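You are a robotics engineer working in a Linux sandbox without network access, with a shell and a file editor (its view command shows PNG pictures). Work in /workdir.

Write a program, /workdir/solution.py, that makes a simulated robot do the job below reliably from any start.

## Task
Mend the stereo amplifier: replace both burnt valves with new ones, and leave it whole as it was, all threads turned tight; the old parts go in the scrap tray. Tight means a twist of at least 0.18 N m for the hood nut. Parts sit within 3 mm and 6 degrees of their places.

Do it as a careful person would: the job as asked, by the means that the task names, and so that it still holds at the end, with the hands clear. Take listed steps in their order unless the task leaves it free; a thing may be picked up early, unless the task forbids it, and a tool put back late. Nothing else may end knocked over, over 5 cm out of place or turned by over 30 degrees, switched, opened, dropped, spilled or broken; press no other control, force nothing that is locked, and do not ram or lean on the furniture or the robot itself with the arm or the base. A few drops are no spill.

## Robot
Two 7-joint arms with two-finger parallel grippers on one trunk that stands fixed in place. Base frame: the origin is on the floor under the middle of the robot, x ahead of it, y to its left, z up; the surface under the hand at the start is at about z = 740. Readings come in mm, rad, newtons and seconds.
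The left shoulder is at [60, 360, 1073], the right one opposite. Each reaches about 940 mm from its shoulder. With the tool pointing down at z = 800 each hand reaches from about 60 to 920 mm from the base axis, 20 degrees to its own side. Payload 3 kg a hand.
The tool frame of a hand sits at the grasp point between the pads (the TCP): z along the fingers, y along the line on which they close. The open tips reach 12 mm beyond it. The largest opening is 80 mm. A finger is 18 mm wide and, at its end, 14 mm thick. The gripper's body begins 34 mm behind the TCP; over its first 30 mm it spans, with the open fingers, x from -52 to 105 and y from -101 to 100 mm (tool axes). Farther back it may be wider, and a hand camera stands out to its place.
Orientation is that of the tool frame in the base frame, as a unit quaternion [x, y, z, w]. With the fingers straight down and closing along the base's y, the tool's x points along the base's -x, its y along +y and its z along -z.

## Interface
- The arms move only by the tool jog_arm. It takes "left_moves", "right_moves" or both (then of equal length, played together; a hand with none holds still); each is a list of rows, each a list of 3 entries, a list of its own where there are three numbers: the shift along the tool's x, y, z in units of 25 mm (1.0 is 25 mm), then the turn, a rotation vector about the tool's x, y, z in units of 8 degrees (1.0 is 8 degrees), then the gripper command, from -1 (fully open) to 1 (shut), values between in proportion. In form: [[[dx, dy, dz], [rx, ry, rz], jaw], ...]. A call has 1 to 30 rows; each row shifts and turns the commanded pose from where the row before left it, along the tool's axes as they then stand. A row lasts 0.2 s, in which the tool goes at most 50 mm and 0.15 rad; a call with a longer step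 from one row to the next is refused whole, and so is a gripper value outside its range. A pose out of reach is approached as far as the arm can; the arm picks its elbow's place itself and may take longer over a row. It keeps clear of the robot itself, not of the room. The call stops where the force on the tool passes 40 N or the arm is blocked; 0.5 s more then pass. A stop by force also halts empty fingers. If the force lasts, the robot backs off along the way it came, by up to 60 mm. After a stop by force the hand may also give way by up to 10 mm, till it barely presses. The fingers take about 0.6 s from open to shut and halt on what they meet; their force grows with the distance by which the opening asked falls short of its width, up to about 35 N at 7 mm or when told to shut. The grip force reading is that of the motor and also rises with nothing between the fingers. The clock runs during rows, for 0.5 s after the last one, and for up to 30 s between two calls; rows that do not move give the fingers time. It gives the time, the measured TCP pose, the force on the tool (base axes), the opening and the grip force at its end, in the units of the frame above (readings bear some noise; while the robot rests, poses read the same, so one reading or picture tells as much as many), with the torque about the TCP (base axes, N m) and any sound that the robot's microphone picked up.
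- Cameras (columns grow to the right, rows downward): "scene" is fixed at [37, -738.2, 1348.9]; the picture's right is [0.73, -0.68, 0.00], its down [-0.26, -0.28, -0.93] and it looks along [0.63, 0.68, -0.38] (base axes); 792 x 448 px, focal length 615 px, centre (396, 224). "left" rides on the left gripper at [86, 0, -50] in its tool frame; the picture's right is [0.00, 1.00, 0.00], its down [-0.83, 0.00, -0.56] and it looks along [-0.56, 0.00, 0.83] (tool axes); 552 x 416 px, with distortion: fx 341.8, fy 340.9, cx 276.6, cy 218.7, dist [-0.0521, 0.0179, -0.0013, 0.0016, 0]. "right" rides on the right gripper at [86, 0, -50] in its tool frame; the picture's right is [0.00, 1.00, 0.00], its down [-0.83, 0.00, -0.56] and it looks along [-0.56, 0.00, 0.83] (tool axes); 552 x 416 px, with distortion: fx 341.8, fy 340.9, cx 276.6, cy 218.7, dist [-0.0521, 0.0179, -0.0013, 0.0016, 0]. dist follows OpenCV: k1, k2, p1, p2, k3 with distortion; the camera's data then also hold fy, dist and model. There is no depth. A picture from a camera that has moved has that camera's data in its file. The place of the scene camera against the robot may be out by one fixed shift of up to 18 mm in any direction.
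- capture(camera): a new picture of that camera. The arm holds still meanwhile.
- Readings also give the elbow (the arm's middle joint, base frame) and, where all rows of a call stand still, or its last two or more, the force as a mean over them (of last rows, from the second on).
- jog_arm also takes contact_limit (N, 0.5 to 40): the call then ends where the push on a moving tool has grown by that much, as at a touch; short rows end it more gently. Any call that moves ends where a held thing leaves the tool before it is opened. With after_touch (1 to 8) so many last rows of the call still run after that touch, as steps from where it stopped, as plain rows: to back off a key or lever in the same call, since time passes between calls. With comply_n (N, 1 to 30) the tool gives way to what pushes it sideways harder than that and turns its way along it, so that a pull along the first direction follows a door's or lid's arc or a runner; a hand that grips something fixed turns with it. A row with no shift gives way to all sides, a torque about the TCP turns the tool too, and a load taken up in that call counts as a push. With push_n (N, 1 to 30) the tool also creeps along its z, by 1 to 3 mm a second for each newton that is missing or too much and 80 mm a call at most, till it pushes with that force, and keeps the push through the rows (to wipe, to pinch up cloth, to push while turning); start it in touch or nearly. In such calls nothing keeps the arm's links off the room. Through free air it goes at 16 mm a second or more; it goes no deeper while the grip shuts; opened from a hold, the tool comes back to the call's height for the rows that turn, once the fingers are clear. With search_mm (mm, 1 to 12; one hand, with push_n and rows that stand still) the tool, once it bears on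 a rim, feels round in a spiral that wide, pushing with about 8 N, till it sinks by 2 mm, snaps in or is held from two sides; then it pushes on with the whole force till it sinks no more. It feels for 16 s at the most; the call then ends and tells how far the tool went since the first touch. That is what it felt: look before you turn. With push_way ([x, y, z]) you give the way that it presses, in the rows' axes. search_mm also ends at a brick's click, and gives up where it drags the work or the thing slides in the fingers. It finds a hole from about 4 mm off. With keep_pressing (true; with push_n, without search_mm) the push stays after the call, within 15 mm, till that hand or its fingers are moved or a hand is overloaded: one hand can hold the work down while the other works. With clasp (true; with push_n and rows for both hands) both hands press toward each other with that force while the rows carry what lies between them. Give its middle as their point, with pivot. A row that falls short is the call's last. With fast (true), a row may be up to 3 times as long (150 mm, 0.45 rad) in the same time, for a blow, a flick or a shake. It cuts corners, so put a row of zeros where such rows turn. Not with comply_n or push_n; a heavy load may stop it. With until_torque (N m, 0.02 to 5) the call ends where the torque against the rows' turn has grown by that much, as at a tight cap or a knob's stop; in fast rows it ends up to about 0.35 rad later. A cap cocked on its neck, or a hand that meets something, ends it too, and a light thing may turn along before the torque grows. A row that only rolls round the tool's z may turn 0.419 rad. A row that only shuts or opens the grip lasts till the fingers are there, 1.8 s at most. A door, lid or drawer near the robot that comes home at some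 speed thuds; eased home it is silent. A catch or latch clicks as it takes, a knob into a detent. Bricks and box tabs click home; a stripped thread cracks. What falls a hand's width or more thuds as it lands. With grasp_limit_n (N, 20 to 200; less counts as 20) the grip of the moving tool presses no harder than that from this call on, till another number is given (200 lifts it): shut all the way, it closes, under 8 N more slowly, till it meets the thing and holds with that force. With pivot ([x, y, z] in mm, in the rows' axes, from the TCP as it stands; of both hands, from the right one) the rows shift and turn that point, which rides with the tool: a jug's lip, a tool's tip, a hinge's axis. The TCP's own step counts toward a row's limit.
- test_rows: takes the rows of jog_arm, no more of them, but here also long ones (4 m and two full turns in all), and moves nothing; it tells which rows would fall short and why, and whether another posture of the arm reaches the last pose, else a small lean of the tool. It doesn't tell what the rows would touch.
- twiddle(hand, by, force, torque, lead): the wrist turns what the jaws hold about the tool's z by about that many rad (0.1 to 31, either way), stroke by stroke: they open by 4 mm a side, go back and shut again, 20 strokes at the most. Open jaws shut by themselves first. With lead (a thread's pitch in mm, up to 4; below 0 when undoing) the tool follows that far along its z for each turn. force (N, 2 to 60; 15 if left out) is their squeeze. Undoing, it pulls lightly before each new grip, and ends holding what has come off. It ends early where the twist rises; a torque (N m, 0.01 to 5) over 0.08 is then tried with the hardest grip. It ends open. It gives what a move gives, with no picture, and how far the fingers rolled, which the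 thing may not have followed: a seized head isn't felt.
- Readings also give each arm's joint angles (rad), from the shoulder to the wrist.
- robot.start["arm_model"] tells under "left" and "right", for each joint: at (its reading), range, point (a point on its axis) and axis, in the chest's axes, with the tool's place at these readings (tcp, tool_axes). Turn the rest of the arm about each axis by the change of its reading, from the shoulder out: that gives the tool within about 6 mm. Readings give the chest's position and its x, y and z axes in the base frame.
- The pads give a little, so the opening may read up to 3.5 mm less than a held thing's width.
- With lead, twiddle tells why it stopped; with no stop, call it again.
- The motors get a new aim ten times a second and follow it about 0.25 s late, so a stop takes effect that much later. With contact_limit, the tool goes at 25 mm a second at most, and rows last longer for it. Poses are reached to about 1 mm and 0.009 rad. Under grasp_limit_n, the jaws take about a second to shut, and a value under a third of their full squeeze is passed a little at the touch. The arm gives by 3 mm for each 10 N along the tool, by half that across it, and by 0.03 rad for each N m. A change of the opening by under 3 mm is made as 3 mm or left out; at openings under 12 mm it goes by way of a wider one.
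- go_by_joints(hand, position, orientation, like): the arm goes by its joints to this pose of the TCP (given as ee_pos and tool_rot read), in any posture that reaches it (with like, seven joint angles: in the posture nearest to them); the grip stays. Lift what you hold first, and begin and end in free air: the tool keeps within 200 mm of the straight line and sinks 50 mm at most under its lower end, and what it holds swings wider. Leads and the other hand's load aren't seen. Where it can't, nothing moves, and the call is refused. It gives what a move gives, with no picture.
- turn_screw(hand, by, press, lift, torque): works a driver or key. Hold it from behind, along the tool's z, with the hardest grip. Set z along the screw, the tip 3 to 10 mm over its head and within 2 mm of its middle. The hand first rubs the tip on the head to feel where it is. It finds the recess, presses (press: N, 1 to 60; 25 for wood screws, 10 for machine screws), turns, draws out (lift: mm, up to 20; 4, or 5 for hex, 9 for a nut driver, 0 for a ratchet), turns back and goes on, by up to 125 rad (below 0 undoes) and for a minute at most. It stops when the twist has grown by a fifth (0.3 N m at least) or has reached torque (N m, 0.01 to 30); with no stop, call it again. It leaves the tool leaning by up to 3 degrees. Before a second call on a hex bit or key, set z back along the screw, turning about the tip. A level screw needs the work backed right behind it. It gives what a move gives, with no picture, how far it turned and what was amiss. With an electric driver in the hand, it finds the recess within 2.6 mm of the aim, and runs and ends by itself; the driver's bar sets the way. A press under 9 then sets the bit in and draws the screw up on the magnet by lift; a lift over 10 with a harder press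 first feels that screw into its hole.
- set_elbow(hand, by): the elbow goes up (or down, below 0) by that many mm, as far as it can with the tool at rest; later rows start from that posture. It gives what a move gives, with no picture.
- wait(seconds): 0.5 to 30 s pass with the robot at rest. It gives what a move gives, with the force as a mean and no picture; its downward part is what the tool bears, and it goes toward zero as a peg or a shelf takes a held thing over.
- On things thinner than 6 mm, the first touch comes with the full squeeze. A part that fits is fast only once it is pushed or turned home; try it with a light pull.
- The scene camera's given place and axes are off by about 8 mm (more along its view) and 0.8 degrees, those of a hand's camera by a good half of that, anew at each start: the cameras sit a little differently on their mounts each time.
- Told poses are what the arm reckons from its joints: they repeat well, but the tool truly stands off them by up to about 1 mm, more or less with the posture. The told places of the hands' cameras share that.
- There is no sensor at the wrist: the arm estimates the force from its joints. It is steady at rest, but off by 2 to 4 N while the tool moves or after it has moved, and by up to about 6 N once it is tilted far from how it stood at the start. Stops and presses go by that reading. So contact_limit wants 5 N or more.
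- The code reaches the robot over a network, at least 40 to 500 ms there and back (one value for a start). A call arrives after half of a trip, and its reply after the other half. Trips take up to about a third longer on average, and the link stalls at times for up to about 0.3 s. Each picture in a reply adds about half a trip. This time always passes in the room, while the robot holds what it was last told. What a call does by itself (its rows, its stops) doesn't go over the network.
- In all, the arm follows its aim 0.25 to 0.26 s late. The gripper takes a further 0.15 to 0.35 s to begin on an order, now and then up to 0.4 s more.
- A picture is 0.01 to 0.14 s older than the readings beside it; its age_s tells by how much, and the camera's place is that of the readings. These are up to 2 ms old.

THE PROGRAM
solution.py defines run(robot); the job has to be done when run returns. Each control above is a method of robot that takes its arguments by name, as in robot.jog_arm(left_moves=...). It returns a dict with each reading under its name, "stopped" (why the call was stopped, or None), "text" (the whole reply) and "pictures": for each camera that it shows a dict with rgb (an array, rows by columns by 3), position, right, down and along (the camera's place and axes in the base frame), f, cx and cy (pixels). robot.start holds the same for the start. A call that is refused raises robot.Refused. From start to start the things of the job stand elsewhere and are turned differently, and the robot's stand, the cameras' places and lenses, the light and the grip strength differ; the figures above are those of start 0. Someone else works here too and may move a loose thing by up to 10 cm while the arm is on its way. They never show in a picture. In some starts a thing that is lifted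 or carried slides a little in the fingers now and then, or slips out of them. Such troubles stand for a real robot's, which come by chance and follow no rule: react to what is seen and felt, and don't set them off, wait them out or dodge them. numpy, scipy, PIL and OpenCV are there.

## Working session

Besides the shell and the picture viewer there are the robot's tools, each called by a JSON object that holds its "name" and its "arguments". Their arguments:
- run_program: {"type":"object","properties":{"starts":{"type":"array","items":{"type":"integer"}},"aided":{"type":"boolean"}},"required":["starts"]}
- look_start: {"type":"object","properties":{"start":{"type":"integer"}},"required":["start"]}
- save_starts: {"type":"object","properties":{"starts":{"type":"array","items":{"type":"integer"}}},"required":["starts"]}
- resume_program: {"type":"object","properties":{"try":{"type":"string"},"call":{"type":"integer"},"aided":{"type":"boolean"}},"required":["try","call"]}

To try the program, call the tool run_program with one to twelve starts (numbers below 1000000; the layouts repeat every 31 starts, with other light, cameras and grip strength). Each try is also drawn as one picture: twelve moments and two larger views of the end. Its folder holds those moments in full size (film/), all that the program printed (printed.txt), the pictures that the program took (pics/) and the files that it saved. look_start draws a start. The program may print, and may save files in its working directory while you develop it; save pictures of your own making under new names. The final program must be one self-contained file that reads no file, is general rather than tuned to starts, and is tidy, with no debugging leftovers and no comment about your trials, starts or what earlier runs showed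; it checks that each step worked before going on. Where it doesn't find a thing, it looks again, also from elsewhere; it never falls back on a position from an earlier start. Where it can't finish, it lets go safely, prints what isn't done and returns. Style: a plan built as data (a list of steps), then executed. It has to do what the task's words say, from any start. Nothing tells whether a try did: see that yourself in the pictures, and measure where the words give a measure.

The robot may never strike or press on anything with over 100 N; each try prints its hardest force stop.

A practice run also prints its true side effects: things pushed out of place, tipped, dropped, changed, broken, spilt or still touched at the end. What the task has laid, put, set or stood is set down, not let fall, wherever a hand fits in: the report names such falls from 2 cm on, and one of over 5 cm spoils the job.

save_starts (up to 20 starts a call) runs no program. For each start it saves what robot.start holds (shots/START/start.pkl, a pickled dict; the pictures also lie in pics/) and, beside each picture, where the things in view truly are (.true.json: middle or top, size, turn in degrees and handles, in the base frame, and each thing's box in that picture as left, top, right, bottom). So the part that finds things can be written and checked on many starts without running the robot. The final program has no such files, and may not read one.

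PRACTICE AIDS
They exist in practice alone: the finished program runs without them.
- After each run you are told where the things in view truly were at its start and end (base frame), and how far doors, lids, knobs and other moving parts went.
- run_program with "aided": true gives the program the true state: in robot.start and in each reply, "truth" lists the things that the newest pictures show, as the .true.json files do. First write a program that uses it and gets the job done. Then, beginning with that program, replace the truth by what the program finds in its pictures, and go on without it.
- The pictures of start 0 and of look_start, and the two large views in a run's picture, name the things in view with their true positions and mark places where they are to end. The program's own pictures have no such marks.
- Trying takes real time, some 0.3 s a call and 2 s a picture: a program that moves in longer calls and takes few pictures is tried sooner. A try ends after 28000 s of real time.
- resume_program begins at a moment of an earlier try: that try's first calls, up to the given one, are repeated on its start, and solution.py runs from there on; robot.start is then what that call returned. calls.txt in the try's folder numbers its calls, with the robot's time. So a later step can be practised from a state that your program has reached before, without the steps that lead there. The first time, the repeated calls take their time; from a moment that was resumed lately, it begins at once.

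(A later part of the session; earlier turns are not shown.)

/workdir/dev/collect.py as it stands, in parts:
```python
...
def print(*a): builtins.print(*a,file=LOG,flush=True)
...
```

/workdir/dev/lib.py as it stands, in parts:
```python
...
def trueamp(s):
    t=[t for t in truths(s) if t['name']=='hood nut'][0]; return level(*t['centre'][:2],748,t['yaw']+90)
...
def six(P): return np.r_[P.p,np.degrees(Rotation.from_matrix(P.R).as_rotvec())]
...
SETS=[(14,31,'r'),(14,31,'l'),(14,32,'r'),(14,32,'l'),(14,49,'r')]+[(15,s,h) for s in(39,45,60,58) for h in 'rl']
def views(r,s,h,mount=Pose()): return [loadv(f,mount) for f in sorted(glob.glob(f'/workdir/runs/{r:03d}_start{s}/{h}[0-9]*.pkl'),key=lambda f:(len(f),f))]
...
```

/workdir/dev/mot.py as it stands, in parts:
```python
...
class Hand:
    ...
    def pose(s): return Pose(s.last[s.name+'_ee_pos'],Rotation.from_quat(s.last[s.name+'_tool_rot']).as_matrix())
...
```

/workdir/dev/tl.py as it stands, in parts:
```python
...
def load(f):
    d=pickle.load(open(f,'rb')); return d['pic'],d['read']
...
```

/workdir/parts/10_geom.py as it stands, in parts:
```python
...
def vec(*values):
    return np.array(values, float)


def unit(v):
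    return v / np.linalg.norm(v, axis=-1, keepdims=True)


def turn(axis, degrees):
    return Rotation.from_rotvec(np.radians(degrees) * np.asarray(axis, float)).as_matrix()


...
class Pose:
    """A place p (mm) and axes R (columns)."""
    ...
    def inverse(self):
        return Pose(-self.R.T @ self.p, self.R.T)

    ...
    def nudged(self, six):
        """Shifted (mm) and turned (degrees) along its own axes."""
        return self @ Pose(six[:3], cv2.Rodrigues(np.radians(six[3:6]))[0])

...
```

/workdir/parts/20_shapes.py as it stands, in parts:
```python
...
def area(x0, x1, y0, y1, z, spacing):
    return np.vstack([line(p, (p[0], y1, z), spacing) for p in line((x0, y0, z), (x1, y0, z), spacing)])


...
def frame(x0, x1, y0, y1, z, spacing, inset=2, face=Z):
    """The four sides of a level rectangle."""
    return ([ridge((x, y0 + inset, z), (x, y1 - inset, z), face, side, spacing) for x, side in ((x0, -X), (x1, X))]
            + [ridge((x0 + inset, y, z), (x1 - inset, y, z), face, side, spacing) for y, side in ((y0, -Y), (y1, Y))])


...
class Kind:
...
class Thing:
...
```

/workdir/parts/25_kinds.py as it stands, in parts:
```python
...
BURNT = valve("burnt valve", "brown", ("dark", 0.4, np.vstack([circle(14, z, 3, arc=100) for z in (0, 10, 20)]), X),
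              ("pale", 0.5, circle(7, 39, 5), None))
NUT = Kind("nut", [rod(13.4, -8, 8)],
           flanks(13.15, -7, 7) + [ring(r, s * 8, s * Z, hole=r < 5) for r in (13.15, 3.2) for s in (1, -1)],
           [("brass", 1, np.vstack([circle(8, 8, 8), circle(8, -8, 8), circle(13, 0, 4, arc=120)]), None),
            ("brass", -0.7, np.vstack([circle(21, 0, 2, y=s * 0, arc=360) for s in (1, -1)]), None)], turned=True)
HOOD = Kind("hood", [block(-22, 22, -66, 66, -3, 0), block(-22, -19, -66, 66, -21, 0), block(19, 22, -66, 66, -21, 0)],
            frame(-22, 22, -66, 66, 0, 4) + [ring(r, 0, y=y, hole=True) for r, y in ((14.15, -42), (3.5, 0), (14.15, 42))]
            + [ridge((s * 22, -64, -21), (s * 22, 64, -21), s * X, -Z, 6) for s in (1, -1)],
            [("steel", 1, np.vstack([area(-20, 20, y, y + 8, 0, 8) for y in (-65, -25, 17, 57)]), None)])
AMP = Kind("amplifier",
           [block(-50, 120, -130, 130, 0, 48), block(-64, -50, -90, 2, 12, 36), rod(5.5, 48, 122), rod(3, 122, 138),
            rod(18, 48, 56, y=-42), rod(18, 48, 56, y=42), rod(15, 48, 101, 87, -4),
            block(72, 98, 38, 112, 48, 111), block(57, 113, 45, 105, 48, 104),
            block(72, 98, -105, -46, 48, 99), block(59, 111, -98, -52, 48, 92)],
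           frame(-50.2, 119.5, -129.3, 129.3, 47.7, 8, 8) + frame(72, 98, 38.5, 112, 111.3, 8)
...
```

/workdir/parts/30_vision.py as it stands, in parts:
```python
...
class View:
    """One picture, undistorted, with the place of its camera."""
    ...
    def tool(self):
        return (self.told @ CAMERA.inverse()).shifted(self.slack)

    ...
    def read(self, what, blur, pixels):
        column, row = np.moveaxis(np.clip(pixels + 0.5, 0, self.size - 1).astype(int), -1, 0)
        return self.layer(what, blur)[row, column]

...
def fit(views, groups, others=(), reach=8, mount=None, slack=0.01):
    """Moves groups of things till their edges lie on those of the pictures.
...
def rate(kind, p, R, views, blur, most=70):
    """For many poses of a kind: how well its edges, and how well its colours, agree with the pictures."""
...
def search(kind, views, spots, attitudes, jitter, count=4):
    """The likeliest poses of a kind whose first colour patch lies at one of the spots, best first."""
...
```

```bash
cd /workdir && cat parts/25_kinds.py parts/30_vision.py
```

```text
@cache
def gripper(opening):
    half = opening / 2
    fingers = [block(-9, 9, s * (half + y0), s * (half + y1), z0, z1) for s in (1, -1)
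               for y0, y1, z0, z1 in ((0, 14, -8, 12), (5, 20, -15, -8), (9, 26, -34, -15))]
    body = [block(-21, 21, -101, 101, -48, -34, 8), block(-30, 30, -101, 101, -108, -48, 20),
            block(-52, -28, -16, 16, -80, -47), block(73, 108, -14, 14, -86, -50), block(30, 73, -6, 6, -99, -72),
            rod(46, -165, -108), block(-30, 30, 0, 88, -145, -108, 25)]
    edges = [ridge((xa, s * (half + ya), za), (xb, s * (half + yb), zb), X, spacing=1.2) for s in (1, -1)
             for (xa, ya, za), (xb, yb, zb) in (((9, 9.3, -5), (9, 9.3, 8)), ((9, 14.2, -4), (9, 14.2, 8)),
                                                ((6.1, 3, 11.8), (6.1, 12, 11.8)), ((7, 7.9, -6.1), (-6, 7.9, -6.1)),
                                                ((-9, 1, -5.4), (-9, 7, -5.4)))]
    pads = np.vstack([line((9, s * (half + y), -5), (9, s * (half + y), 9), 3) for y in (4, 7) for s in (1, -1)])
    return Kind("gripper", fingers + body, edges, [("steel", 1, pads, X), ("pale", -1, pads, X)])


def valve(name, colour, *patches):
    edges = (flanks(16, -29, -11) + flanks(3.85, -42, -31) + flanks(14.3, -7, 29, 6)
             + [ring(15.9, -30, -Z), ring(15.6, -10, Z)])
    base = np.vstack([circle(16, z, 5, arc=130) for z in (-26, -20, -14)])
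    around = np.vstack([line((0, s * 21, -28), (0, s * 21, -12), 6) for s in (1, -1)] + [circle(14, 0, 3, arc=90)])
    return Kind(name, [rod(4, -44, -30), rod(16, -30, -10), rod(14, -10, 38), rod(9, 38, 44)], edges,
                [(colour, 1, base, X), (colour, -0.6, around, None),
                 ("dark", 0.25, line((2, 0, -43), (2, 0, -35), 3), None), *patches], turned=True)


NEW = valve("new valve", "cream")
BURNT = valve("burnt valve", "brown", ("dark", 0.4, np.vstack([circle(14, z, 3, arc=100) for z in (0, 10, 20)]), X),
              ("pale", 0.5, circle(7, 39, 5), None))
NUT = Kind("nut", [rod(13.4, -8, 8)],
           flanks(13.15, -7, 7) + [ring(r, s * 8, s * Z, hole=r < 5) for r in (13.15, 3.2) for s in (1, -1)],
           [("brass", 1, np.vstack([circle(8, 8, 8), circle(8, -8, 8), circle(13, 0, 4, arc=120)]), None),
            ("brass", -0.7, np.vstack([circle(21, 0, 2, y=s * 0, arc=360) for s in (1, -1)]), None)], turned=True)
HOOD = Kind("hood", [block(-22, 22, -66, 66, -3, 0), block(-22, -19, -66, 66, -21, 0), block(19, 22, -66, 66, -21, 0)],
            frame(-22, 22, -66, 66, 0, 4) + [ring(r, 0, y=y, hole=True) for r, y in ((14.15, -42), (3.5, 0), (14.15, 42))]
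            + [ridge((s * 22, -64, -21), (s * 22, 64, -21), s * X, -Z, 6) for s in (1, -1)],
            [("steel", 1, np.vstack([area(-20, 20, y, y + 8, 0, 8) for y in (-65, -25, 17, 57)]), None)])
AMP = Kind("amplifier",
           [block(-50, 120, -130, 130, 0, 48), block(-64, -50, -90, 2, 12, 36), rod(5.5, 48, 122), rod(3, 122, 138),
            rod(18, 48, 56, y=-42), rod(18, 48, 56, y=42), rod(15, 48, 101, 87, -4),
            block(72, 98, 38, 112, 48, 111), block(57, 113, 45, 105, 48, 104),
            block(72, 98, -105, -46, 48, 99), block(59, 111, -98, -52, 48, 92)],
           frame(-50.2, 119.5, -129.3, 129.3, 47.7, 8, 8) + frame(72, 98, 38.5, 112, 111.3, 8)
           + frame(72, 98, -104.7, -46, 98.7, 8)
           + [ring(r, 56, y=y, hole=r < 5) for r in (18, 4.35) for y in (-42, 42)]
           + [ring(13, 100.3, x=87, y=-4), ring(5.5, 122, count=10)],
           [("green", 1, np.vstack([area(-48, -25, -125, 125, 48, 22)] + [area(-25, 55, s * 75, s * 125, 48, 22) for s in (1, -1)]
                                   + [area(25, 55, -75, 75, 48, 22)]), Z),
            ("green", -1, np.vstack(frame(-70, 140, -150, 150, 35, 30))[:, :3], None),
            ("green", -0.5, np.vstack([area(66, 104, 45, 105, 100, 15), area(66, 104, -100, -50, 90, 15)]), None),
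            ("green", -0.3, area(-20, 20, -64, 64, 125, 15), None)])
TRAY = Kind("tray", [block(-60, 60, -75, 75, 0, 4)] + [block(s * 57, s * 60, -75, 75, 0, 35) for s in (1, -1)]
            + [block(-60, 60, s * 72, s * 75, 0, 35) for s in (1, -1)], frame(-57, 57, -72, 72, 35.2, 6, 10),
            [("red", 1, area(-60, 60, -75, 75, 25, 20), Z), ("red", -1, np.vstack(frame(-72, 72, -87, 87, 20, 20))[:, :3], None)])
HOLDER = Kind("holder", [block(-24, 24, -50, 50, 0, 20)],
              frame(-24, 24, -50, 50, 20, 5) + [ring(4.3, 20, y=y, hole=True, count=10) for y in (-28, 28)],
              [("wood", 1, area(-24, 24, -50, 50, 20, 14), Z),
               ("wood", -1, np.vstack(frame(-34, 34, -60, 60, 12, 15))[:, :3], None)])
BENCH = Kind("bench", [block(-150, 150, -400, 400, -8, 0), block(-207, 595, -480, 530, -60, -8),
                       block(-60, 650, 530, 600, -8, 1200), block(370, 650, -480, 530, -8, 330)],
             frame(-150, 150, -400, 400, 0, 15),
             [("grey", 1, np.vstack(frame(-135, 135, -385, 385, 0, 40))[:, :3], Z),
              ("wood", 1, np.vstack(frame(-168, 168, -418, 418, -8, 40))[:, :3], Z)])


# ---------------------------------------------------------------- seeing

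CAMERA = Pose((86.3, 0, -50.45), turn(Y, -34.25) @ turn(Z, 90))     # a hand's camera in the tool's frame

GREY = vec(0.09, -0.05, 4.82)                 # the mat's usual colour: log red/green, log blue/green, log green
COLOURS = {"grey": ((-0.04, -0.05, -0.7), (0.05, 0.04, 0.4)), "green": ((-0.5, -0.22, -1.5), (-0.08, -0.03, 0.5)),
           "red": ((0.45, -0.25, -2.0), (2.0, 0.05, 0.5)), "wood": ((0.1, -0.5, -0.6), (0.33, -0.27, 0.8)),
           "brass": ((-0.15, -1.3, -1.5), (0.55, -0.53, 1.0)), "cream": ((-0.06, -0.26, -0.3), (0.11, -0.12, 1.0)),
           "brown": ((0.14, -0.27, -2.0), (0.45, -0.08, -0.4)), "dark": ((-0.06, -0.25, -3.0), (0.15, 0.08, -0.3)),
           "pale": ((-0.1, -0.1, 0.2), (0.07, 0.05, 1.0)), "steel": ((-0.1, -0.14, -1.2), (0.12, 0.05, 1.0))}


class View:
    """One picture, undistorted, with the place of its camera."""

    def __init__(self, picture, mount=Pose(), opening=None, grey=GREY):
        self.told = Pose(picture["position"], np.transpose([picture["right"], picture["down"], picture["along"]]))
        self.mount, self.slack, self.grey, self.maps = mount, np.zeros(3), grey, {}
        self.focal = vec(picture["f"], picture.get("fy", picture["f"]))
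        self.centre = vec(picture["cx"], picture["cy"])
        matrix = np.array([[self.focal[0], 0, self.centre[0]], [0, self.focal[1], self.centre[1]], [0, 0, 1]])
        rgb = cv2.undistort(np.float32(picture["rgb"]), matrix, np.array(picture.get("dist", np.zeros(5))))
        self.image = np.log(rgb + 20)
        self.size = vec(*rgb.shape[1::-1])
        self.fingers = None if opening is None else gripper(round(opening, 1))

    @property
    def camera(self):
        return (self.told @ self.mount).shifted(self.slack)

    @property
    def tool(self):
        return (self.told @ CAMERA.inverse()).shifted(self.slack)

    def project(self, points):
        """Pixels of the points, whether they lie in the picture, and the points in the camera's frame."""
        local = self.camera.inverse()(points)
        pixels = local[..., :2] / np.maximum(local[..., 2:], 1) * self.focal + self.centre
        return pixels, (local[..., 2] > 20) & ((pixels > 4) & (pixels < self.size - 5)).all(-1), local

    def across(self, local, tangents):
        """Unit normals, in the picture, of edges through these points of the camera's frame."""
        normal = np.cross(local, tangents @ self.camera.R)[..., :2]
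        return normal / (np.linalg.norm(normal, axis=-1, keepdims=True) + 1e-9)

    def colours(self):
        r, g, b = cv2.split(cv2.GaussianBlur(self.image, None, 1.0))
        return cv2.merge([r - g, b - g, g])

    def layer(self, what, blur):
        """A map of how well each pixel matches a colour or, for None, of the edges' doubled direction."""
        if (what, blur) not in self.maps:
            if what:
                low, high = np.float32(COLOURS[what] + self.grey)
                colours = self.colours()
                off = (colours - np.clip(colours, low, high)) / np.float32((0.025, 0.03, 0.12))
                values = np.exp(-0.5 * np.sum(off ** 2, 2))
            else:
                dy, dx = np.gradient(cv2.GaussianBlur(self.image, None, 0.5 + 0.3 * blur), axis=(0, 1))
                xx, yy, xy = np.sum(dx * dx, 2), np.sum(dy * dy, 2), np.sum(dx * dy, 2)
                values = cv2.merge([xx - yy, 2 * xy]) / (xx + yy + (0.09 / (1 + blur)) ** 2)[..., None]
            self.maps[what, blur] = cv2.GaussianBlur(values, None, 0.7 * blur)
        return self.maps[what, blur]

    def read(self, what, blur, pixels):
        column, row = np.moveaxis(np.clip(pixels + 0.5, 0, self.size - 1).astype(int), -1, 0)
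        return self.layer(what, blur)[row, column]

    def hidden(self, points, things):
        """Which of the points lie behind one of the things, or behind the fingers."""
        things = things + [Thing(self.fingers, self.tool)] if self.fingers else things
        way = self.camera.p - points
        length = np.linalg.norm(way, axis=1, keepdims=True)
        steps = np.minimum(np.r_[2.5:90:2.4, 90:220:7], length - 50)[..., None]
        return (gap(points[:, None] + steps * (way / length)[:, None], things, 1.0) < -0.3).any(1)

    def steps(self, pixels, normals, reach):
        """Where the picture changes along each normal: offsets in pixels, and strengths from 0 to 1."""
        offsets = np.arange(-reach - 1.5, reach + 1.6, 0.5)
        spots = pixels[:, None] + offsets[:, None] * normals[:, None]
        profile = sum(cv2.remap(self.image, np.float32(spots + k * normals[:, None, ::-1] * (1, -1)), None,
                                cv2.INTER_LINEAR, borderMode=cv2.BORDER_REPLICATE) for k in (-1, 0, 1)) / 3
        slope = np.linalg.norm(profile[:, 4:] - profile[:, :-4], axis=2)
        before, here, after = slope[:, :-2], slope[:, 1:-1], slope[:, 2:]
        fraction = 0.5 * (before - after) / np.minimum(before - 2 * here + after, -1e-6)
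        peak = (here > before) & (here >= after)
        return offsets[3:-3] + 0.5 * fraction * peak, peak * here ** 3 / (here ** 3 + 0.16 ** 3)


def facing(p, R, camera):
    """Axes of turned things, rolled about their z till their x points toward the camera."""
    z = R[..., 2]
    y = unit(np.cross(z, camera - p) + 1e-9)
    return np.stack([np.cross(y, z), y, z], -1)


def outline(thing, view, others):
    """The thing's edge marks that the view can show: places and directions."""
    edges, pose, camera = thing.kind.edges, thing.pose, view.camera.p
    if thing.kind.turned:
        pose = Pose(pose.p, facing(pose.p, pose.R, camera))
    eye, points = pose.inverse()(camera), edges[:, :3].copy()
    if thing.kind.turned:
        lean = np.minimum(edges[:, 12] / eye[0], 1)
        points += np.c_[edges[:, 12] * lean, points[:, 1] * (np.sqrt(1 - lean ** 2) - 1), 0 * lean]
    sight = unit(eye - points)
    seen = np.maximum(np.sum(sight * edges[:, 6:9], 1), np.sum(sight * edges[:, 9:12], 1)) > 0.1
    points, tangents = pose(points), edges[:, 3:6] @ pose.R.T
    seen &= view.project(points)[1]
    if others is not None:
        seen[seen] = ~view.hidden(points[seen], others)
    return points[seen], tangents[seen]


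def fit(views, groups, others=(), reach=8, mount=None, slack=0.01):
    """Moves groups of things till their edges lie on those of the pictures.

    A group is its things and how far it may shift (mm) and turn (degrees) along the axes of the first of them.
    With mount, the camera's seat on the hand is fitted too; slack is how far each view's place may be out.
    Gives for each group the share of its marks that found an edge, and their number."""
    spread = np.concatenate([s for _, s in groups] + [np.zeros(6) if mount is None else mount]
                            + [np.full(3 * len(views), slack)]) + 1e-4
    total, seat = np.zeros(len(spread)), 6 * len(groups)
    everything = list(others) + [t for things, _ in groups for t in things]
    for width in np.r_[np.geomspace(reach, 2, 5), 2]:
        rows, offsets, strengths, owners = [], [], [], []
        for v, view in enumerate(views):
            parts = [(g, outline(t, view, everything)) for g, (things, _) in enumerate(groups) for t in things]
            if mount is not None:
                parts.append((-1, outline(Thing(view.fingers, view.tool), view, None)))
            for g, (points, tangents) in (part for part in parts if len(part[1][0])):
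                pixels, _, local = view.project(points)
                normals = view.across(local, tangents)
                flat = normals * view.focal / local[:, 2:]
                pull = np.c_[flat, -np.sum(flat * local[:, :2], 1) / local[:, 2]] @ view.camera.R.T
                J = np.zeros((len(points), len(spread)))
                bodies = [(seat, view.camera, -1)] + ([(6 * g, groups[g][0][0].pose, 1)] if g >= 0 else [])
                for column, pose, sign in bodies:
                    J[:, column:column + 6] = sign * np.c_[pull @ pose.R, np.radians(np.cross(points - pose.p, pull) @ pose.R)]
                J[:, seat + 6 + 3 * v:seat + 9 + 3 * v] = -pull * (g >= 0)
                offset, strength = view.steps(pixels, normals, np.ceil(1.5 * width))
                rows.append(J), offsets.append(offset), strengths.append(strength), owners.append(np.full(len(J), g))
        if not rows:
            return [(0.0, 0)] * len(groups)
        J, offsets, strengths, owners = (np.concatenate(a) for a in (rows, offsets, strengths, owners))
        change = np.zeros(len(spread))
        for blur in width * vec(0.6, 0.5, 0.4, 0.35):
            likely = strengths * np.exp(-0.5 * ((offsets - (J @ change)[:, None]) / blur) ** 2)
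            weight = likely.sum(1) / (likely.sum(1) + 0.25) / (0.4 + 0.4 * blur) ** 2
            target = (likely * offsets).sum(1) / (likely.sum(1) + 1e-9)
            change = np.linalg.solve(J.T @ (weight[:, None] * J) + np.diag(spread ** -2.0),
                                     J.T @ (weight * target) - total / spread ** 2)
        total += change
        for g, (things, _) in enumerate(groups):
            shift = things[0].pose.nudged(change[6 * g:]) @ things[0].pose.inverse()
            for thing in things:
                thing.pose = shift @ thing.pose
        for v, view in enumerate(views):
            view.mount, view.slack = view.mount.nudged(change[seat:]), view.slack + change[seat + 6 + 3 * v:][:3]
    support = (strengths * (abs(offsets - (J @ change)[:, None]) < 1.2)).max(1)
    return [(support[owners == g].sum() / max(np.sum(owners == g), 1), np.sum(owners == g))
            for g in list(range(len(groups))) + [-1] * (mount is not None)]


def rate(kind, p, R, views, blur, most=70):
    """For many poses of a kind: how well its edges, and how well its colours, agree with the pictures."""
    edges = kind.edges[::len(kind.edges) // most + 1]
    sums = np.zeros((1 + len(kind.patches), 2, len(p)))
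    for view in views:
        axes = facing(p, R, view.camera.p) if kind.turned else R
        eye, across = np.einsum("nij,ni->nj", axes, view.camera.p - p), axes.transpose(0, 2, 1)
        pixels, seen, local = view.project(p[:, None] + edges[:, :3] @ across)
        seen &= np.maximum(*(eye @ n.T - np.sum(n * edges[:, :3], 1) for n in (edges[:, 6:9], edges[:, 9:12]))) > 0
        x, y = np.moveaxis(view.across(local, edges[:, 3:6] @ across), -1, 0)
        grain = view.read(None, blur, pixels)
        sums[0] += np.sum(seen * (grain[..., 0] * (x * x - y * y) + grain[..., 1] * 2 * x * y), 1), seen.sum(1)
        for total, (colour, _, points, normal) in zip(sums[1:], kind.patches):
            pixels, seen, _ = view.project(p[:, None] + points @ across)
            if normal is not None:
                seen &= eye @ normal[:, None] > points @ normal
            total += np.sum(seen * view.read(colour, blur, pixels), 1), seen.sum(1)
    fewest = 0.5 * vec(len(edges), *(len(patch[2]) for patch in kind.patches))
    means = sums[:, 0] / np.maximum(sums[:, 1], fewest[:, None])
    weights = vec(*(patch[1] for patch in kind.patches))
    return means[0], weights @ means[1:] / np.maximum(weights, 0).sum()


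def search(kind, views, spots, attitudes, jitter, count=4):
    """The likeliest poses of a kind whose first colour patch lies at one of the spots, best first."""
    chance = np.random.default_rng(0)
    colour, _, points, _ = kind.patches[0]
    anchor = points.mean(0) * (Z if kind.turned else 1)
    looks = [(view.read(colour, 3, pixels), seen) for view in views for pixels, seen, _ in [view.project(spots)]]
    match = sum(value * seen for value, seen in looks) / np.maximum(sum(seen for _, seen in looks), 1)
    spots = chance.permutation(spots[match > 0.25])[:60000 // len(attitudes)]
    if not len(spots):
        return []
    R = np.tile(attitudes, (len(spots), 1, 1))
    p = np.repeat(spots, len(attitudes), 0) - R @ anchor
    cell = np.ptp(kind.edges[:, :3], axis=0).max() / 6
    for blur, keep, scale in ((4, 120, 1.0), (3, 50, 0.7), (2, 24, 0.4), (1.5, 12, 0.2), (1, count, 0)):
        score = np.concatenate([sum(rate(kind, p[i:i + 3000], R[i:i + 3000], views, blur))
                                for i in range(0, len(p), 3000)])
        ends = np.hstack([p + R @ (kind.low * (Z if kind.turned else 1)),
                          p + R @ (kind.high * (Z if kind.turned else 1))])
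        best = []
        while len(best) < keep and score.max() > -9:
            best.append(score.argmax())
            score[np.linalg.norm(ends - ends[best[-1]], axis=1) < cell * (1.3 - scale * 0.6)] = -9
        if not scale:
            return [Pose(p[i], R[i]) for i in best]
        brood = 3000 // len(best)
        p, R = np.repeat(p[best], brood, 0), np.repeat(R[best], brood, 0)
        noise = chance.normal(size=(len(p), 6)) * jitter * scale * (np.arange(len(p)) % brood > 0)[:, None]
        twist = Rotation.from_rotvec(np.radians(noise[:, 3:])).as_matrix()
        p, R = p + noise[:, :3] + R @ anchor - twist @ R @ anchor, twist @ R
```

```bash
cd /workdir && cat parts/40_hand.py dev/lib.py dev/collect.py dev/t7.py
```

```text
# ---------------------------------------------------------------- hands


class Trouble(Exception):
    """A step went otherwise than meant."""


class Hand:
    def __init__(self, robot, name):
        self.robot, self.name, start = robot, name, robot.start
        self.chain = Chain(start["arm_model"][name], Pose(start["chest position"], np.transpose(start["chest axes"])))
        self.side = np.sign(self.chain.shoulder[1])
        self.mount = np.zeros(6)                 # how the camera sits off its told place
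        self.load = self.hold = None             # the held thing and its pose in the tool's frame
        self.note(start)
        self.aim, self.opening = self.pose, 80

    def note(self, reply):
        self.reply = reply
        self.pose = Pose(reply[self.name + "_ee_pos"], Rotation.from_quat(reply[self.name + "_tool_rot"]).as_matrix())
        self.width, self.joints = reply[self.name + "_width"], np.array(reply[self.name + "_joint angles"])
        if self.load:
            self.load.pose = self.pose @ self.hold
        return reply["stopped"] or ""

    def rows(self, poses):
        steps = [a.inverse() @ b for a, b in zip([self.aim] + poses, poses)]
        return {self.name + "_moves": [[list(s.p / 25), list(np.degrees(Rotation.from_matrix(s.R).as_rotvec()) / 8),
                                        float(1 - self.opening / 40)] for s in steps]}

    def follow(self, poses, **options):
        """Jogs through the poses; gives the reason if the arm was stopped or fell short."""
        for i in range(0, len(poses), 30):
            part = poses[i:i + 30]
            stopped = self.note(self.robot.jog_arm(**self.rows(part), **options))
            miss = part[-1].inverse() @ self.pose
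            shift, twist = np.linalg.norm(miss.p), np.degrees(Rotation.from_matrix(miss.R).magnitude())
            self.aim = self.pose if stopped or shift > 1.5 or twist > 0.8 else part[-1]
            if stopped or shift > 8 or twist > 4:
                return stopped or "the arm fell short"
        return ""

    def reaches(self, poses):
        """Asks the robot whether its arm would follow these poses."""
        few = poses[::-1][::len(poses) // 30 + 1][::-1]
        return "every row is in reach" in self.robot.test_rows(**self.rows(few))["text"]

    def move(self, goal, step, **options):
        return self.follow(sweep(self.aim, goal, step), **options)

    def grip(self, opening):
        self.opening = opening
        self.follow([self.aim])

    def route(self, a, b, step):
        """The straight way from a to b, rolled the way round that the last joint allows; or None."""
        short = roll_between(a, b)
        for roll in (short, short - np.sign(short) * 2 * np.pi):
            poses = sweep(a, b, step, roll)
            q, reached, _ = self.chain.solve([a] + poses)
            if reached[1:].all() and abs(np.diff(q, axis=0)).max() < 0.6:
                return poses
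        return None

    def clearance(self, poses, things, opening=None, hold=None):
        """For each pose, the least gap between the things and the gripper with what it holds."""
        points = gripper(round(self.width if opening is None else opening)).skin
        if hold:
            points = np.vstack([points, hold.pose(hold.kind.skin)])
        return np.concatenate([gap(placed(points, poses[i:i + 200]), things).min(1) for i in range(0, len(poses), 200)])

    def ease(self, poses, things):
        """For each pose, the cost of the arm's posture there; infinite if out of reach or too near the things."""
        q, reached, joints = self.chain.solve(poses)
        links = np.stack([joints[:, 6] + 107 * np.array([-a.axis for a in poses]), joints[:, 5],
                          0.75 * joints[:, 5] + 0.25 * joints[:, 3], (joints[:, 5] + joints[:, 3]) / 2, joints[:, 3]], 1)
        reached &= gap(links, things, 80.0).min(1) > 75
        cost = (4 * np.maximum(0.45 - q[:, 5], 0) * (0.5 + abs(q[:, 4])) + 3 * np.maximum(1.0 - q[:, 3], 0)
                + 0.3 * q[:, 4] ** 2 + 3 * np.maximum(abs(q[:, 6] - self.chain.limits[6].mean()) - 2.2, 0))
        return np.where(reached, cost, np.inf)
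import glob,pickle,time,json,sys,os
for f in sorted(glob.glob('/workdir/parts/*.py')): exec(compile(open(f).read().replace('        self.low = (self.solids','        self.groups = list(edges); self.low = (self.solids'),f,'exec'))
np.set_printoptions(precision=2, suppress=True, linewidth=170)
def loadv(f,mount=Pose()):
    d=pickle.load(open(f,'rb')); p=d['pic']; r=d['read']
    h=min(('left','right'),key=lambda h:np.linalg.norm(np.array(r.get(h+'_ee_pos',(1e4,0,0)))-p['position']))
    v=View(p,mount,r.get(h+'_width',80.0)); v.truth=r.get('truth'); v.name=f; return v
def truths(s):
    T={}
    for c in ('scene','left','right'):
        for t in json.load(open(f'/workdir/shots/{s%31}/pics/000_{c}.true.json'))['things']: T[(t['name'],tuple(t.get('centre',t.get('top'))))]=t
    return list(T.values())
def trueamp(s):
    t=[t for t in truths(s) if t['name']=='hood nut'][0]; return level(*t['centre'][:2],748,t['yaw']+90)
def world(s):
    A=trueamp(s); T=lambda k,*p:Thing(k,A@Pose(p))
    return dict(amp=T(AMP,0,0,0),hood=T(HOOD,0,0,125),nut=T(NUT,0,0,133),b0=T(BURNT,0,-42,86),b1=T(BURNT,0,42,86),bench=T(BENCH,55,0,0),tray=T(TRAY,25,-280,0),holder=T(HOLDER,15,260,0))
def six(P): return np.r_[P.p,np.degrees(Rotation.from_matrix(P.R).as_rotvec())]
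def draw(v,things,S=1,fing=True,others=None):
    im=np.clip(np.exp(v.image)-20,0,255)[...,::-1].astype(np.uint8); im=cv2.resize(im,None,fx=S,fy=S,interpolation=cv2.INTER_CUBIC)
    L=[outline(t,v,things if others is None else others) for t in things]+([outline(Thing(v.fingers,v.tool),v,None)] if fing and v.fingers else [])
    for P,_ in L:
        for p in v.project(P)[0]: cv2.circle(im,tuple(np.round(((p+.5)*S-.5)*8).astype(int)),8,(255,255,0),-1,cv2.LINE_AA,3)
    return im
def sheet(ims,cols,out='/workdir/v/a.png'):
    H=max(i.shape[0] for i in ims);W=max(i.shape[1] for i in ims)
    ims=[cv2.copyMakeBorder(i,0,H-i.shape[0],0,W-i.shape[1],0) for i in ims]
    while len(ims)%cols: ims.append(ims[0]*0)
    cv2.imwrite(out,np.vstack([np.hstack(ims[i:i+cols]) for i in range(0,len(ims),cols)]))

SETS=[(14,31,'r'),(14,31,'l'),(14,32,'r'),(14,32,'l'),(14,49,'r')]+[(15,s,h) for s in(39,45,60,58) for h in 'rl']
def views(r,s,h,mount=Pose()): return [loadv(f,mount) for f in sorted(glob.glob(f'/workdir/runs/{r:03d}_start{s}/{h}[0-9]*.pkl'),key=lambda f:(len(f),f))]
def calibrated():
    C=pickle.load(open('/workdir/v/cal.pkl','rb')); out={}
    for k in SETS:
        V=views(*k)
        for v,(p,R,sl) in zip(V,C[k]): v.mount=Pose(p,R); v.slack=sl
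        out[k]=V
    return out
def groupfit(name,data,reach=8,ringy=True):
    """data: list of (view, thing, others); fits a displacement for each edge group"""
    n=len(data[0][1].kind.groups)
    for g in range(n):
        Js,Os,Ss=[],[],[]
        for v,t,others in data:
            E=t.kind.groups[g]; k=Kind('g',t.kind.solids,[E],turned=t.kind.turned)
            P,T=outline(Thing(k,t.pose),v,others)
            if not len(P): continue
            px,_,loc=v.project(P); N=v.across(loc,T); flat=N*v.focal/loc[:,2:]
            pull=np.c_[flat,-np.sum(flat*loc[:,:2],1)/loc[:,2]]@v.camera.R.T@t.pose.R
            L=t.pose.inverse()(P); c=np.zeros(3) if t.kind.turned else E[:,:3].mean(0); rad=unit((L-c)*(1,1,0)+1e-9)
            isring=np.ptp(E[:,3:6],axis=0).max()>0.5 or t.kind.turned
            Js.append(np.c_[pull*((0,0,1) if t.kind.turned else 1),np.sum(pull*rad,1)*isring]); o,s=v.steps(px,N,reach); Os.append(o); Ss.append(s)
        if not Js: continue
        J,O,S=map(np.concatenate,(Js,Os,Ss)); x=np.zeros(4)
        for blur in np.geomspace(reach/2,.7,25):
            l=S*np.exp(-.5*((O-(J@x)[:,None])/blur)**2); w=l.sum(1)/(l.sum(1)+.25); tg=(l*O).sum(1)/(l.sum(1)+1e-9)
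            H=J.T@(w[:,None]*J)+np.eye(4)*w.sum()*.003; x=np.linalg.solve(H,J.T@(w*tg))
        sup=(S*(abs(O-(J@x)[:,None])<1.2)).max(1).mean(); E=data[0][1].kind.groups[g]
        print(name,g,'at',E[:,:3].mean(0).round(1),'d',x,'n',len(J),'sup %.2f'%sup)
import pickle,time,builtins
LOG=open('log.txt','w')
def print(*a): builtins.print(*a,file=LOG,flush=True)
np.set_printoptions(precision=2, suppress=True, linewidth=160)
ROOM=Kind('room',[block(-95,205,-400,400,-8,0),block(-152,650,-480,530,-50,-8),block(0,700,530,600,-8,1200),block(-64,122,-131,131,0,142)])
def viewposes(target,dist,pitches,yaws,row=-0.12):
    out=[]
    for p in pitches:
        for y in yaws:
            R=turn(Z,y)@DOWN@turn(Y,p)
            out.append(Pose(target-R@CAMERA(dist*unit(vec(0,row,1))),R))
    return out
def travel(h,goal,things):
    for up in (0,50,100):
        z=max(h.aim.p[2],goal.p[2])+up
        way=[h.aim,Pose((*h.aim.p[:2],z),h.aim.R),Pose((*goal.p[:2],z),goal.R),goal] if up else [h.aim,goal]
        legs=[h.route(a,b,45) for a,b in zip(way,way[1:])]
        if any(l is None for l in legs): continue
        poses=sum(legs,[])
        if h.clearance(poses,things).min()<15 or not np.isfinite(h.ease(poses,things)).all(): continue
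        if not h.reaches(poses):
            print('  test_rows says no:',h.robot.test_rows(**h.rows(poses[::-1][::len(poses)//30+1][::-1]))['text'][:300]); return False
        s=h.follow(poses)
        if s: print('  stop',s)
        return True
    return False
def snap(h,name):
    h.follow([h.aim]*3)
    r=h.robot.capture(camera=h.name); pic=r['pictures'][h.name]
    pickle.dump(dict(pic=pic,read={**{k:v for k,v in h.reply.items() if k!='pictures'},'truth':r.get('truth')}),open(name+'.pkl','wb'))
def run(robot):
    t0=time.time()
    pickle.dump(dict(robot.start),open('start.pkl','wb'))
    t=[t for t in robot.start['truth'] if t['name']=='hood nut'][0]
    B=level(*t['centre'][:2],748,t['yaw']+90); things=[Thing(ROOM,B)]
    H={n:Hand(robot,n) for n in('left','right')}
    def park(h):
        for x,y in((380,400),(330,400),(300,330),(380,250)):
            if travel(h,Pose((x,h.side*y,1080),DOWN),things): return
        print('no park',h.name)
    park(H['left'])
    for n in('right','left'):
        h=H[n]; k=0
        jobs=[((0,0,100),230,y) for y in(0,90,-90,180)]+[((0,0,110),170,30),((0,0,80),200,1),((0,0,80),200,-81),((0,0,80),200,81)]
        jobs+=[((40,-280,10),330,0)] if n=='right' else []
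        jobs+=[((20,270,10),330,0),((20,270,10),300,-70),((20,270,10),300,70)] if n=='left' or B.p[1]<-300 else []
        for tgt,dist,yaw in jobs:
            if k==4: h.grip(44)
            C=viewposes(B(tgt),dist,(-10,5,20,34) if yaw%10==0 else (-30,-25,-20,-15),np.arange(-60,61,20)+yaw+B.yaw)
            cost=h.ease(C,things)+np.repeat([1.2,0.5,0,0.1],7)+np.tile(abs(np.arange(-3,4))*0.3,4)+np.where(h.clearance(C,things)<15,np.inf,0)
            for i in np.argsort(cost)[:4]:
                if np.isfinite(cost[i]) and travel(h,C[i],things):
                    snap(h,f'{n[0]}{k}'); print(n,k,h.reply['time_s'],h.pose.p,h.joints,h.chain.solve([h.pose])[0][0]); break
            else: print(n,k,'none')
            k+=1
        if n=='right': park(h)
    print('real',time.time()-t0)
exec(open('/workdir/dev/lib.py').read())
files=[(s,f'shots/{s}/start.pkl') for s in range(31)]+[(int(f.split('start')[1][:-1]),f) for f in glob.glob('runs/01[45]*/start.pkl')]
for s,f in files:
    st=pickle.load(open(f,'rb')); V=[View(p) for p in st['pictures'].values()]; t=time.time()
    r=search(AMP,V,area(200,1000,-800,800,796,12),np.array([turn(Z,a) for a in range(-90,91,7)]),vec(10,10,0,0,0,4))
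    A=trueamp(s); o=[]
    for P in r[:2]:
        e,c=rate(AMP,P.p[None],P.R[None],V,2); o.append(np.r_[(P.p-A.p)[:2].round(),round(P.yaw-A.yaw),e,c])
    print(s,*o,round(time.time()-t,1))
```

```bash
cd /workdir && ls runs runs/015_start39 && cat shots/1/pics/000_scene.true.json | head -c 3500; ls v | head -50
```

```text
runs:
003_start3
004_start3
005_start3
006_start3
007_start1
008_start3
009_start3
010_start3
011_start3
012_start3
013_start3
014_start31
014_start32
014_start39
014_start49
015_start39
015_start45
015_start58
015_start60

runs/015_start39:
calls.txt
film
film.png
l0.pkl
l1.pkl
l10.pkl
l2.pkl
l3.pkl
l4.pkl
l5.pkl
l6.pkl
l7.pkl
l8.pkl
l9.pkl
log.txt
pics
printed.txt
r0.pkl
r1.pkl
r2.pkl
r3.pkl
r4.pkl
r5.pkl
r6.pkl
r7.pkl
r8.pkl
solution.py
start.pkl
{"time_s": 0.0, "things": [{"name": "valve hood", "centre": [654.0, -98.0, 862.0], "size": [132.0, 44.0, 21.0], "yaw": -90.0, "tilt": 0, "foot_top_z": [852.0, 873.0], "box": [396, 233, 459, 274]}, {"name": "new valve", "centre": [738.0, 219.0, 764.0], "size": [32.0, 32.0, 88.0], "yaw": 84.0, "tilt": 92, "foot_top_z": [746.0, 781.0], "box": [213, 367, 276, 416]}, {"name": "new valve", "centre": [666.0, 72.0, 777.0], "size": [32.0, 32.0, 88.0], "yaw": 6.0, "tilt": 59, "foot_top_z": [738.0, 815.0], "box": [342, 317, 383, 370]}, {"name": "hood nut", "centre": [654.0, -98.0, 881.0], "size": [27.0, 27.0, 16.0], "yaw": -90.0, "tilt": 0, "foot_top_z": [873.0, 889.0], "box": [421, 234, 438, 248]}, {"name": "burnt valve", "centre": [654.0, -56.0, 834.0], "size": [32.0, 32.0, 88.0], "yaw": -90.0, "tilt": 0, "foot_top_z": [790.0, 878.0], "box": [406, 250, 426, 300]}, {"name": "burnt valve", "centre": [654.0, -140.0, 834.0], "size": [32.0, 32.0, 88.0], "yaw": -90.0, "tilt": 0, "foot_top_z": [790.0, 878.0], "box": [432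, 236, 450, 282]}, {"name": "scrap", "top": [679.0, -378.0, 752.0], "size": [144.0, 114.0], "yaw": -90.0}, {"name": "scrap tray", "centre": [679.0, -378.0, 765.0], "size": [150.0, 120.0, 35.0], "yaw": -90.0, "tilt": 0, "foot_top_z": [748.0, 783.0], "box": [449, 235, 519, 279]}, {"name": "stereo amplifier", "centre": [682.0, -98.0, 817.0], "size": [260.0, 183.0, 138.0], "yaw": -90.0, "tilt": 0, "foot_top_z": [748.0, 886.0], "box": [321, 235, 487, 357]}, {"name": "valve holder", "centre": [669.0, 162.0, 758.0], "size": [100.0, 48.0, 20.0], "yaw": -90.0, "tilt": 0, "foot_top_z": [748.0, 768.0], "box": [277, 358, 359, 423]}, {"name": "kit board", "centre": [709.0, -98.0, 744.0], "size": [800.0, 300.0, 8.0], "yaw": -90.0, "tilt": 0, "foot_top_z": [740.0, 748.0], "box": [126, 251, 553, 448]}]}a.png
b.png
cal.pkl
col.pkl
m1.png
m2.png
m3.png
valves.pkl
```

View /workdir/start0/pics/000_scene.png

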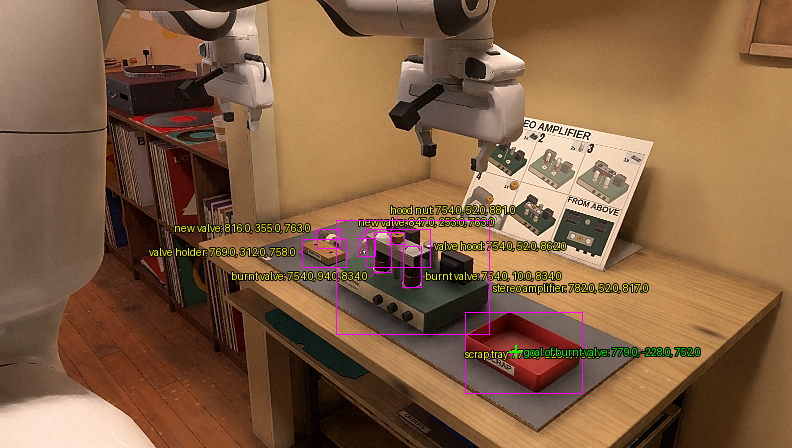

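View /workdir/start0/pics/000_left.png

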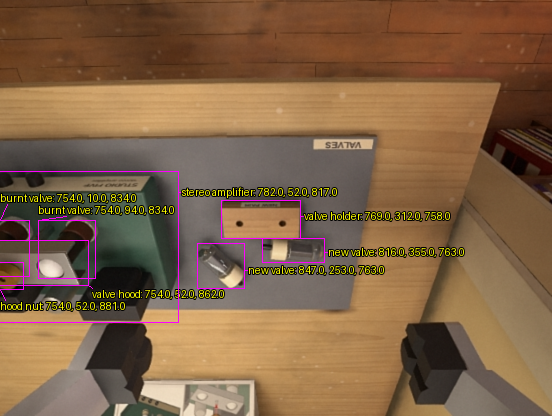

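```bash
cd /workdir && python - <<'E'
import re
s=open('parts/30_vision.py').read()
s=s.replace('''    A group is its things and how far it may shift (mm) and turn (degrees) along the axes of the first of them.
''','''    A group is its things, a frame, and how far it may shift (mm) and turn (degrees) in that frame.
''')
s=s.replace("[s for _, s in groups]","[s for _, _, s in groups]")
s=s.replace("[t for things, _ in groups for t in things]","[t for things, _, _ in groups for t in things]\n    frames = [pose for _, pose, _ in groups]")
s=s.replace("for g, (things, _) in enumerate(groups) for t in things]","for g, group in enumerate(groups) for t in group[0]]")
s=s.replace("groups[g][0][0].pose","frames[g]")
s=s.replace('''        for g, (things, _) in enumerate(groups):
            shift = things[0].pose.nudged(change[6 * g:]) @ things[0].pose.inverse()
''','''        for g, (things, _, _) in enumerate(groups):
            shift = frames[g].nudged(change[6 * g:]) @ frames[g].inverse()
            frames[g] = shift @ frames[g]
''')
open('parts/30_vision.py','w').write(s)
E
cat dev/t2.py dev/t5.py
cat > dev/t8.py <<'E'
exec(open('/workdir/dev/lib.py').read())
C=pickle.load(open('/workdir/v/cal.pkl','rb'))
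rng=np.random.default_rng(int(sys.argv[1])); ex=float(sys.argv[2])
for k in SETS:
    r,s,h=k; t=time.time()
    st=pickle.load(open(f'runs/{r:03d}_start{s}/start.pkl','rb')); S=[View(p) for p in st['pictures'].values()]
    P=search(AMP,S,area(200,1000,-800,800,796,12),np.array([turn(Z,a) for a in range(-90,91,7)]),vec(10,10,0,0,0,4))[0]
    V=views(*k)[:4]; ref=Pose(*C[k][0][:2])
    m0=ref.nudged(np.r_[unit(rng.normal(size=3))*ex,unit(rng.normal(size=3))*ex/12]) if ex else Pose()
    for v in V: v.mount=m0
    t1=time.time()
    P=search(AMP,V,P(area(-20,20,-20,20,48,5)+vec(*AMP.patches[0][2].mean(0)[:2],0)),np.array([turn(Z,P.yaw+a) for a in(-4,0,4)]),vec(5,5,0,0,0,2),1)[0]
    t2=time.time()
    T=[Thing(kd,P@Pose(p)) for kd,p in((AMP,(0,0,0)),(HOOD,(0,0,125)),(NUT,(0,0,133)),(BURNT,(0,-42,86)),(BURNT,(0,42,86)))]
    for reach in (20,10,4): res=fit(V,[(T,T[0].pose,vec(10,10,6,.1,.1,4))],(),reach,vec(6,6,6,.6,.6,.6),0.6)
    A=trueamp(s)
    print(k,'coarse',(P.p-A.p)[:2],'fine',six(A.inverse()@T[0].pose)[[0,1,2,5]],'dmount',six(ref.inverse()@V[0].mount),np.array(res)[:,0],'t %.1f %.1f %.1f'%(t1-t,t2-t1,time.time()-t2))
E
python dev/t8.py 0 0
```

```text
exec(open('/workdir/dev/lib.py').read())
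M={}; useF=len(sys.argv)>1
for k in SETS:
    W=world(k[1]); V=views(*k); F=[v.fingers for v in V]
    if not useF:
        for v in V: v.fingers=Kind('g',v.fingers.solids,[ridge((0,0,-900),(1,0,-900),X)])
    G=[([W[k] for k in('amp','hood','nut','bench','holder')],vec(.3,.3,.2,0,0,.03))]
    for reach in (20,10,4): r=fit(V,G,[W['b0'],W['b1'],W['tray']],reach=reach,mount=vec(6,6,6,.6,.6,.6),slack=.01 if reach>10 else .6)
    print(k,np.array(r).ravel(),six(V[0].mount),np.std([v.slack for v in V],0),np.mean([v.slack for v in V],0),W['amp'].pose.p-trueamp(k[1]).p)
    M[k]=[(v.mount.p,v.mount.R,v.slack-(W['amp'].pose.p-trueamp(k[1]).p)) for v in V]
pickle.dump(M,open('v/cal.pkl','wb'))
exec(open('/workdir/dev/lib.py').read())
C=calibrated(); out={}; ims=[]
for k,V in C.items():
    if (k[2]=='l')==(k[1]==49): continue
    V=V[-3:]; W=world(k[1]); L=[]
    for t in [t for t in truths(k[1]) if t['name']=='new valve']:
        best=[]
        for az in range(0,360,15):
            th=Thing(NEW,along(t['centre'],turn(Z,az)@turn(Y,t['tilt'])@Z)); r=fit(V,[([th],vec(1,1,1,4,4,0))],[],reach=4); best.append((r[0][0],az,th))
            if t['tilt']==0: break
        sc,az,th=max(best,key=lambda b:b[0]); r=fit(V,[([th],vec(2,2,2,4,4,0))],list(W.values()),reach=3)
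        print(k,t['centre'],t['tilt'],az,np.array(r[0]),th.pose.p-t['centre'],angle_between(th.pose.axis,Z).round(1)); L.append((th.pose.p,th.pose.R))
        px=V[1].project(th.pose.p)[0].astype(int); im=draw(V[1],[th],3,False); x,y=np.clip(px*3-150,0,(1356,948)); ims.append(im[y:y+300,x:x+300])
    out[k[1]]=L
pickle.dump(out,open('v/valves.pkl','wb')); sheet(ims,5)
groupfit('valve',[(v,Thing(NEW,Pose(*a)),[]) for k,V in C.items() if (k[2]=='l')!=(k[1]==49) for v in V[-3:] for a in out[k[1]]],3)
(14, 31, 'r') coarse [-1.8  2.9] fine [-0.74 -0.15  0.46 -0.07] dmount [ 0.1   0.06  0.    0.02 -0.05 -0.01] [0.95 0.99] t 4.8 1.4 1.4
(14, 31, 'l') coarse [0.13 1.42] fine [ 0.49 -1.49  0.31  0.1 ] dmount [-0.06  0.    0.01 -0.02  0.02 -0.02] [0.95 0.97] t 4.4 1.3 1.4
(14, 32, 'r') coarse [3.98 3.38] fine [0.31 0.46 0.96 0.08] dmount [-0.1  -0.02  0.04  0.    0.03 -0.05] [0.93 0.96] t 4.7 1.5 1.5
(14, 32, 'l') coarse [-0.52 -7.61] fine [-0.4  -1.7   0.77  0.02] dmount [ 0.14 -0.02  0.05 -0.03 -0.07  0.02] [0.94 0.95] t 4.9 1.4 1.5
(14, 49, 'r') coarse [ 2.16 -6.34] fine [0.87 0.54 4.07 0.1 ] dmount [ 2.2  -1.78 -4.39 -0.04  0.02 -0.02] [0.93 0.75] t 2.2 1.4 1.4
(15, 39, 'r') coarse [ 3.16 -0.86] fine [-0.48  0.19  3.89 -0.04] dmount [ 2.35 -1.52 -4.23  0.03 -0.01  0.03] [0.92 0.68] t 1.7 1.3 1.4
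(15, 39, 'l') coarse [0.57 0.25] fine [-0.2   0.05  1.03  0.13] dmount [-0.02 -0.02 -0.05  0.01  0.   -0.03] [0.93 0.97] t 1.6 1.4 1.4
(15, 45, 'r') coarse [-2.33 -2.55] fine [ 0.22  0.01  4.26 -0.1 ] dmount [-2.19 -1.66 -4.53  0.04 -0.03  0.08] [0.88 0.73] t 4.6 1.3 1.4
(15, 45, 'l') coarse [0.33 0.37] fine [-0.87  3.13 -0.08  0.2 ] dmount [-0.04  0.18 -0.12  0.08  0.03  0.01] [0.95 0.97] t 4.5 1.3 1.4
(15, 60, 'r') coarse [1.74 5.63] fine [ 0.25 -0.13  0.36 -0.04] dmount [ 0.01  0.14 -0.16  0.04  0.03  0.04] [0.91 0.92] t 4.5 1.4 1.4
(15, 60, 'l') coarse [1.9  0.53] fine [2.05 1.2  0.58 0.12] dmount [ 0.04  0.07 -0.12  0.01 -0.01  0.02] [0.94 0.97] t 4.4 1.3 1.4
(15, 58, 'r') coarse [0.98 0.43] fine [0.45 0.07 0.82 0.11] dmount [-0.24 -0.01  0.12 -0.01  0.09 -0.09] [0.95 0.97] t 3.8 1.4 1.4
(15, 58, 'l') coarse [-0.66 -7.62] fine [ 0.63 -1.17 -0.31 -0.  ] dmount [ 0.11  0.1   0.12  0.03 -0.05  0.02] [0.95 0.97] t 3.8 1.4 1.4
```

```bash
cd /workdir && python - <<'E'
s=open('parts/25_kinds.py').read()
i=s.index("    pads = np.vstack"); j=s.index("\n\n\ndef valve")
s=s[:i]+'    return Kind("gripper", fingers + body, edges)'+s[j:]
open('parts/25_kinds.py','w').write(s)
s=open('parts/30_vision.py').read()
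s=s.replace("    return means[0], weights @ means[1:] / np.maximum(weights, 0).sum()","    return means[0], weights @ means[1:] / max(np.maximum(weights, 0).sum(), 1)")
s+='''

def seat(views):
    """A first guess of how the camera sits on its hand, from where the fingers show."""
    best = np.zeros(3)
    for step, count, blur in ((2.0, 8, 4), (0.7, 4, 2)):
        shifts = best + step * np.mgrid[(slice(-count, count + 1),) * 3].reshape(3, -1).T
        score = sum(rate(v.fingers, v.tool.p - shifts @ v.told.R.T, np.tile(v.tool.R, (len(shifts), 1, 1)), [v], blur)[0]
                    for v in views)
        best = shifts[score.argmax()]
    return Pose(best)
'''
open('parts/30_vision.py','w').write(s)
E
cat > dev/t9.py <<'E'
exec(open('/workdir/dev/lib.py').read())
C=pickle.load(open('/workdir/v/cal.pkl','rb'))
for k in SETS:
    V=views(*k); ref=Pose(*C[k][0][:2]); t=time.time()
    print(k,ref.p,seat(V[:4]).p-ref.p,seat(V[2:6]).p-ref.p,seat(V[:1]).p-ref.p,round(time.time()-t,1))
E
python dev/t9.py
```

```text
(14, 31, 'r') [ 1.15  1.11 -3.17] [ 0.85 -0.41 -0.13] [ 0.85  0.29 -0.13] [ 0.85 -0.41 -0.13] 0.5
(14, 31, 'l') [-0.61 -4.14  3.46] [-0.09  0.14 -0.16] [-0.09  0.14 -0.16] [-0.09  0.14 -0.16] 0.5
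(14, 32, 'r') [ 0.6  -0.97 -8.82] [0.1  0.97 0.12] [ 0.1   0.27 -0.58] [0.1  0.97 0.12] 0.5
(14, 32, 'l') [ 3.08  4.11 -3.27] [ 0.22  0.59 -0.03] [ 0.22  0.59 -0.03] [ 0.22  0.59 -0.03] 0.5
(14, 49, 'r') [-5.44 -5.28  0.25] [-0.56  0.58 -0.25] [-0.56  0.58 -0.25] [-0.56  0.58 -0.95] 0.5
(15, 39, 'r') [-4.84 -1.14  1.4 ] [-0.46  1.14 -0.7 ] [-0.46  1.14 -0.1 ] [-0.46  1.14 -0.7 ] 0.5
(15, 39, 'l') [-1.18  2.68 -0.2 ] [0.48 0.02 0.2 ] [0.48 0.02 0.2 ] [0.48 0.02 0.2 ] 0.5
(15, 45, 'r') [ 3.3  -4.87  3.86] [1.4  0.17 0.14] [1.4  0.17 0.14] [1.4  0.17 0.14] 0.6
(15, 45, 'l') [-4.55 -1.26 -2.92] [-0.15  1.26 -0.38] [-0.15  1.26 -0.38] [-0.15  1.26 -0.38] 0.5
(15, 60, 'r') [ 2.25 -4.76 -0.73] [-0.95 -0.54  0.03] [-0.95 -0.54  0.03] [-0.95 -0.54  0.13] 0.5
(15, 60, 'l') [ 0.05 -3.26 -4.43] [ 0.65  0.56 -0.27] [-0.05  0.56 -0.27] [-0.05  0.56 -0.27] 0.5
(15, 58, 'r') [ 1.73  3.67 -0.95] [-1.03 -0.37  0.25] [-0.43 -0.27  0.35] [-1.03 -0.37  0.25] 0.6
(15, 58, 'l') [ 1.05  5.59 -3.3 ] [ 0.95  0.41 -0.  ] [ 0.95  0.41 -0.  ] [ 0.95  0.41 -0.  ] 0.5
```

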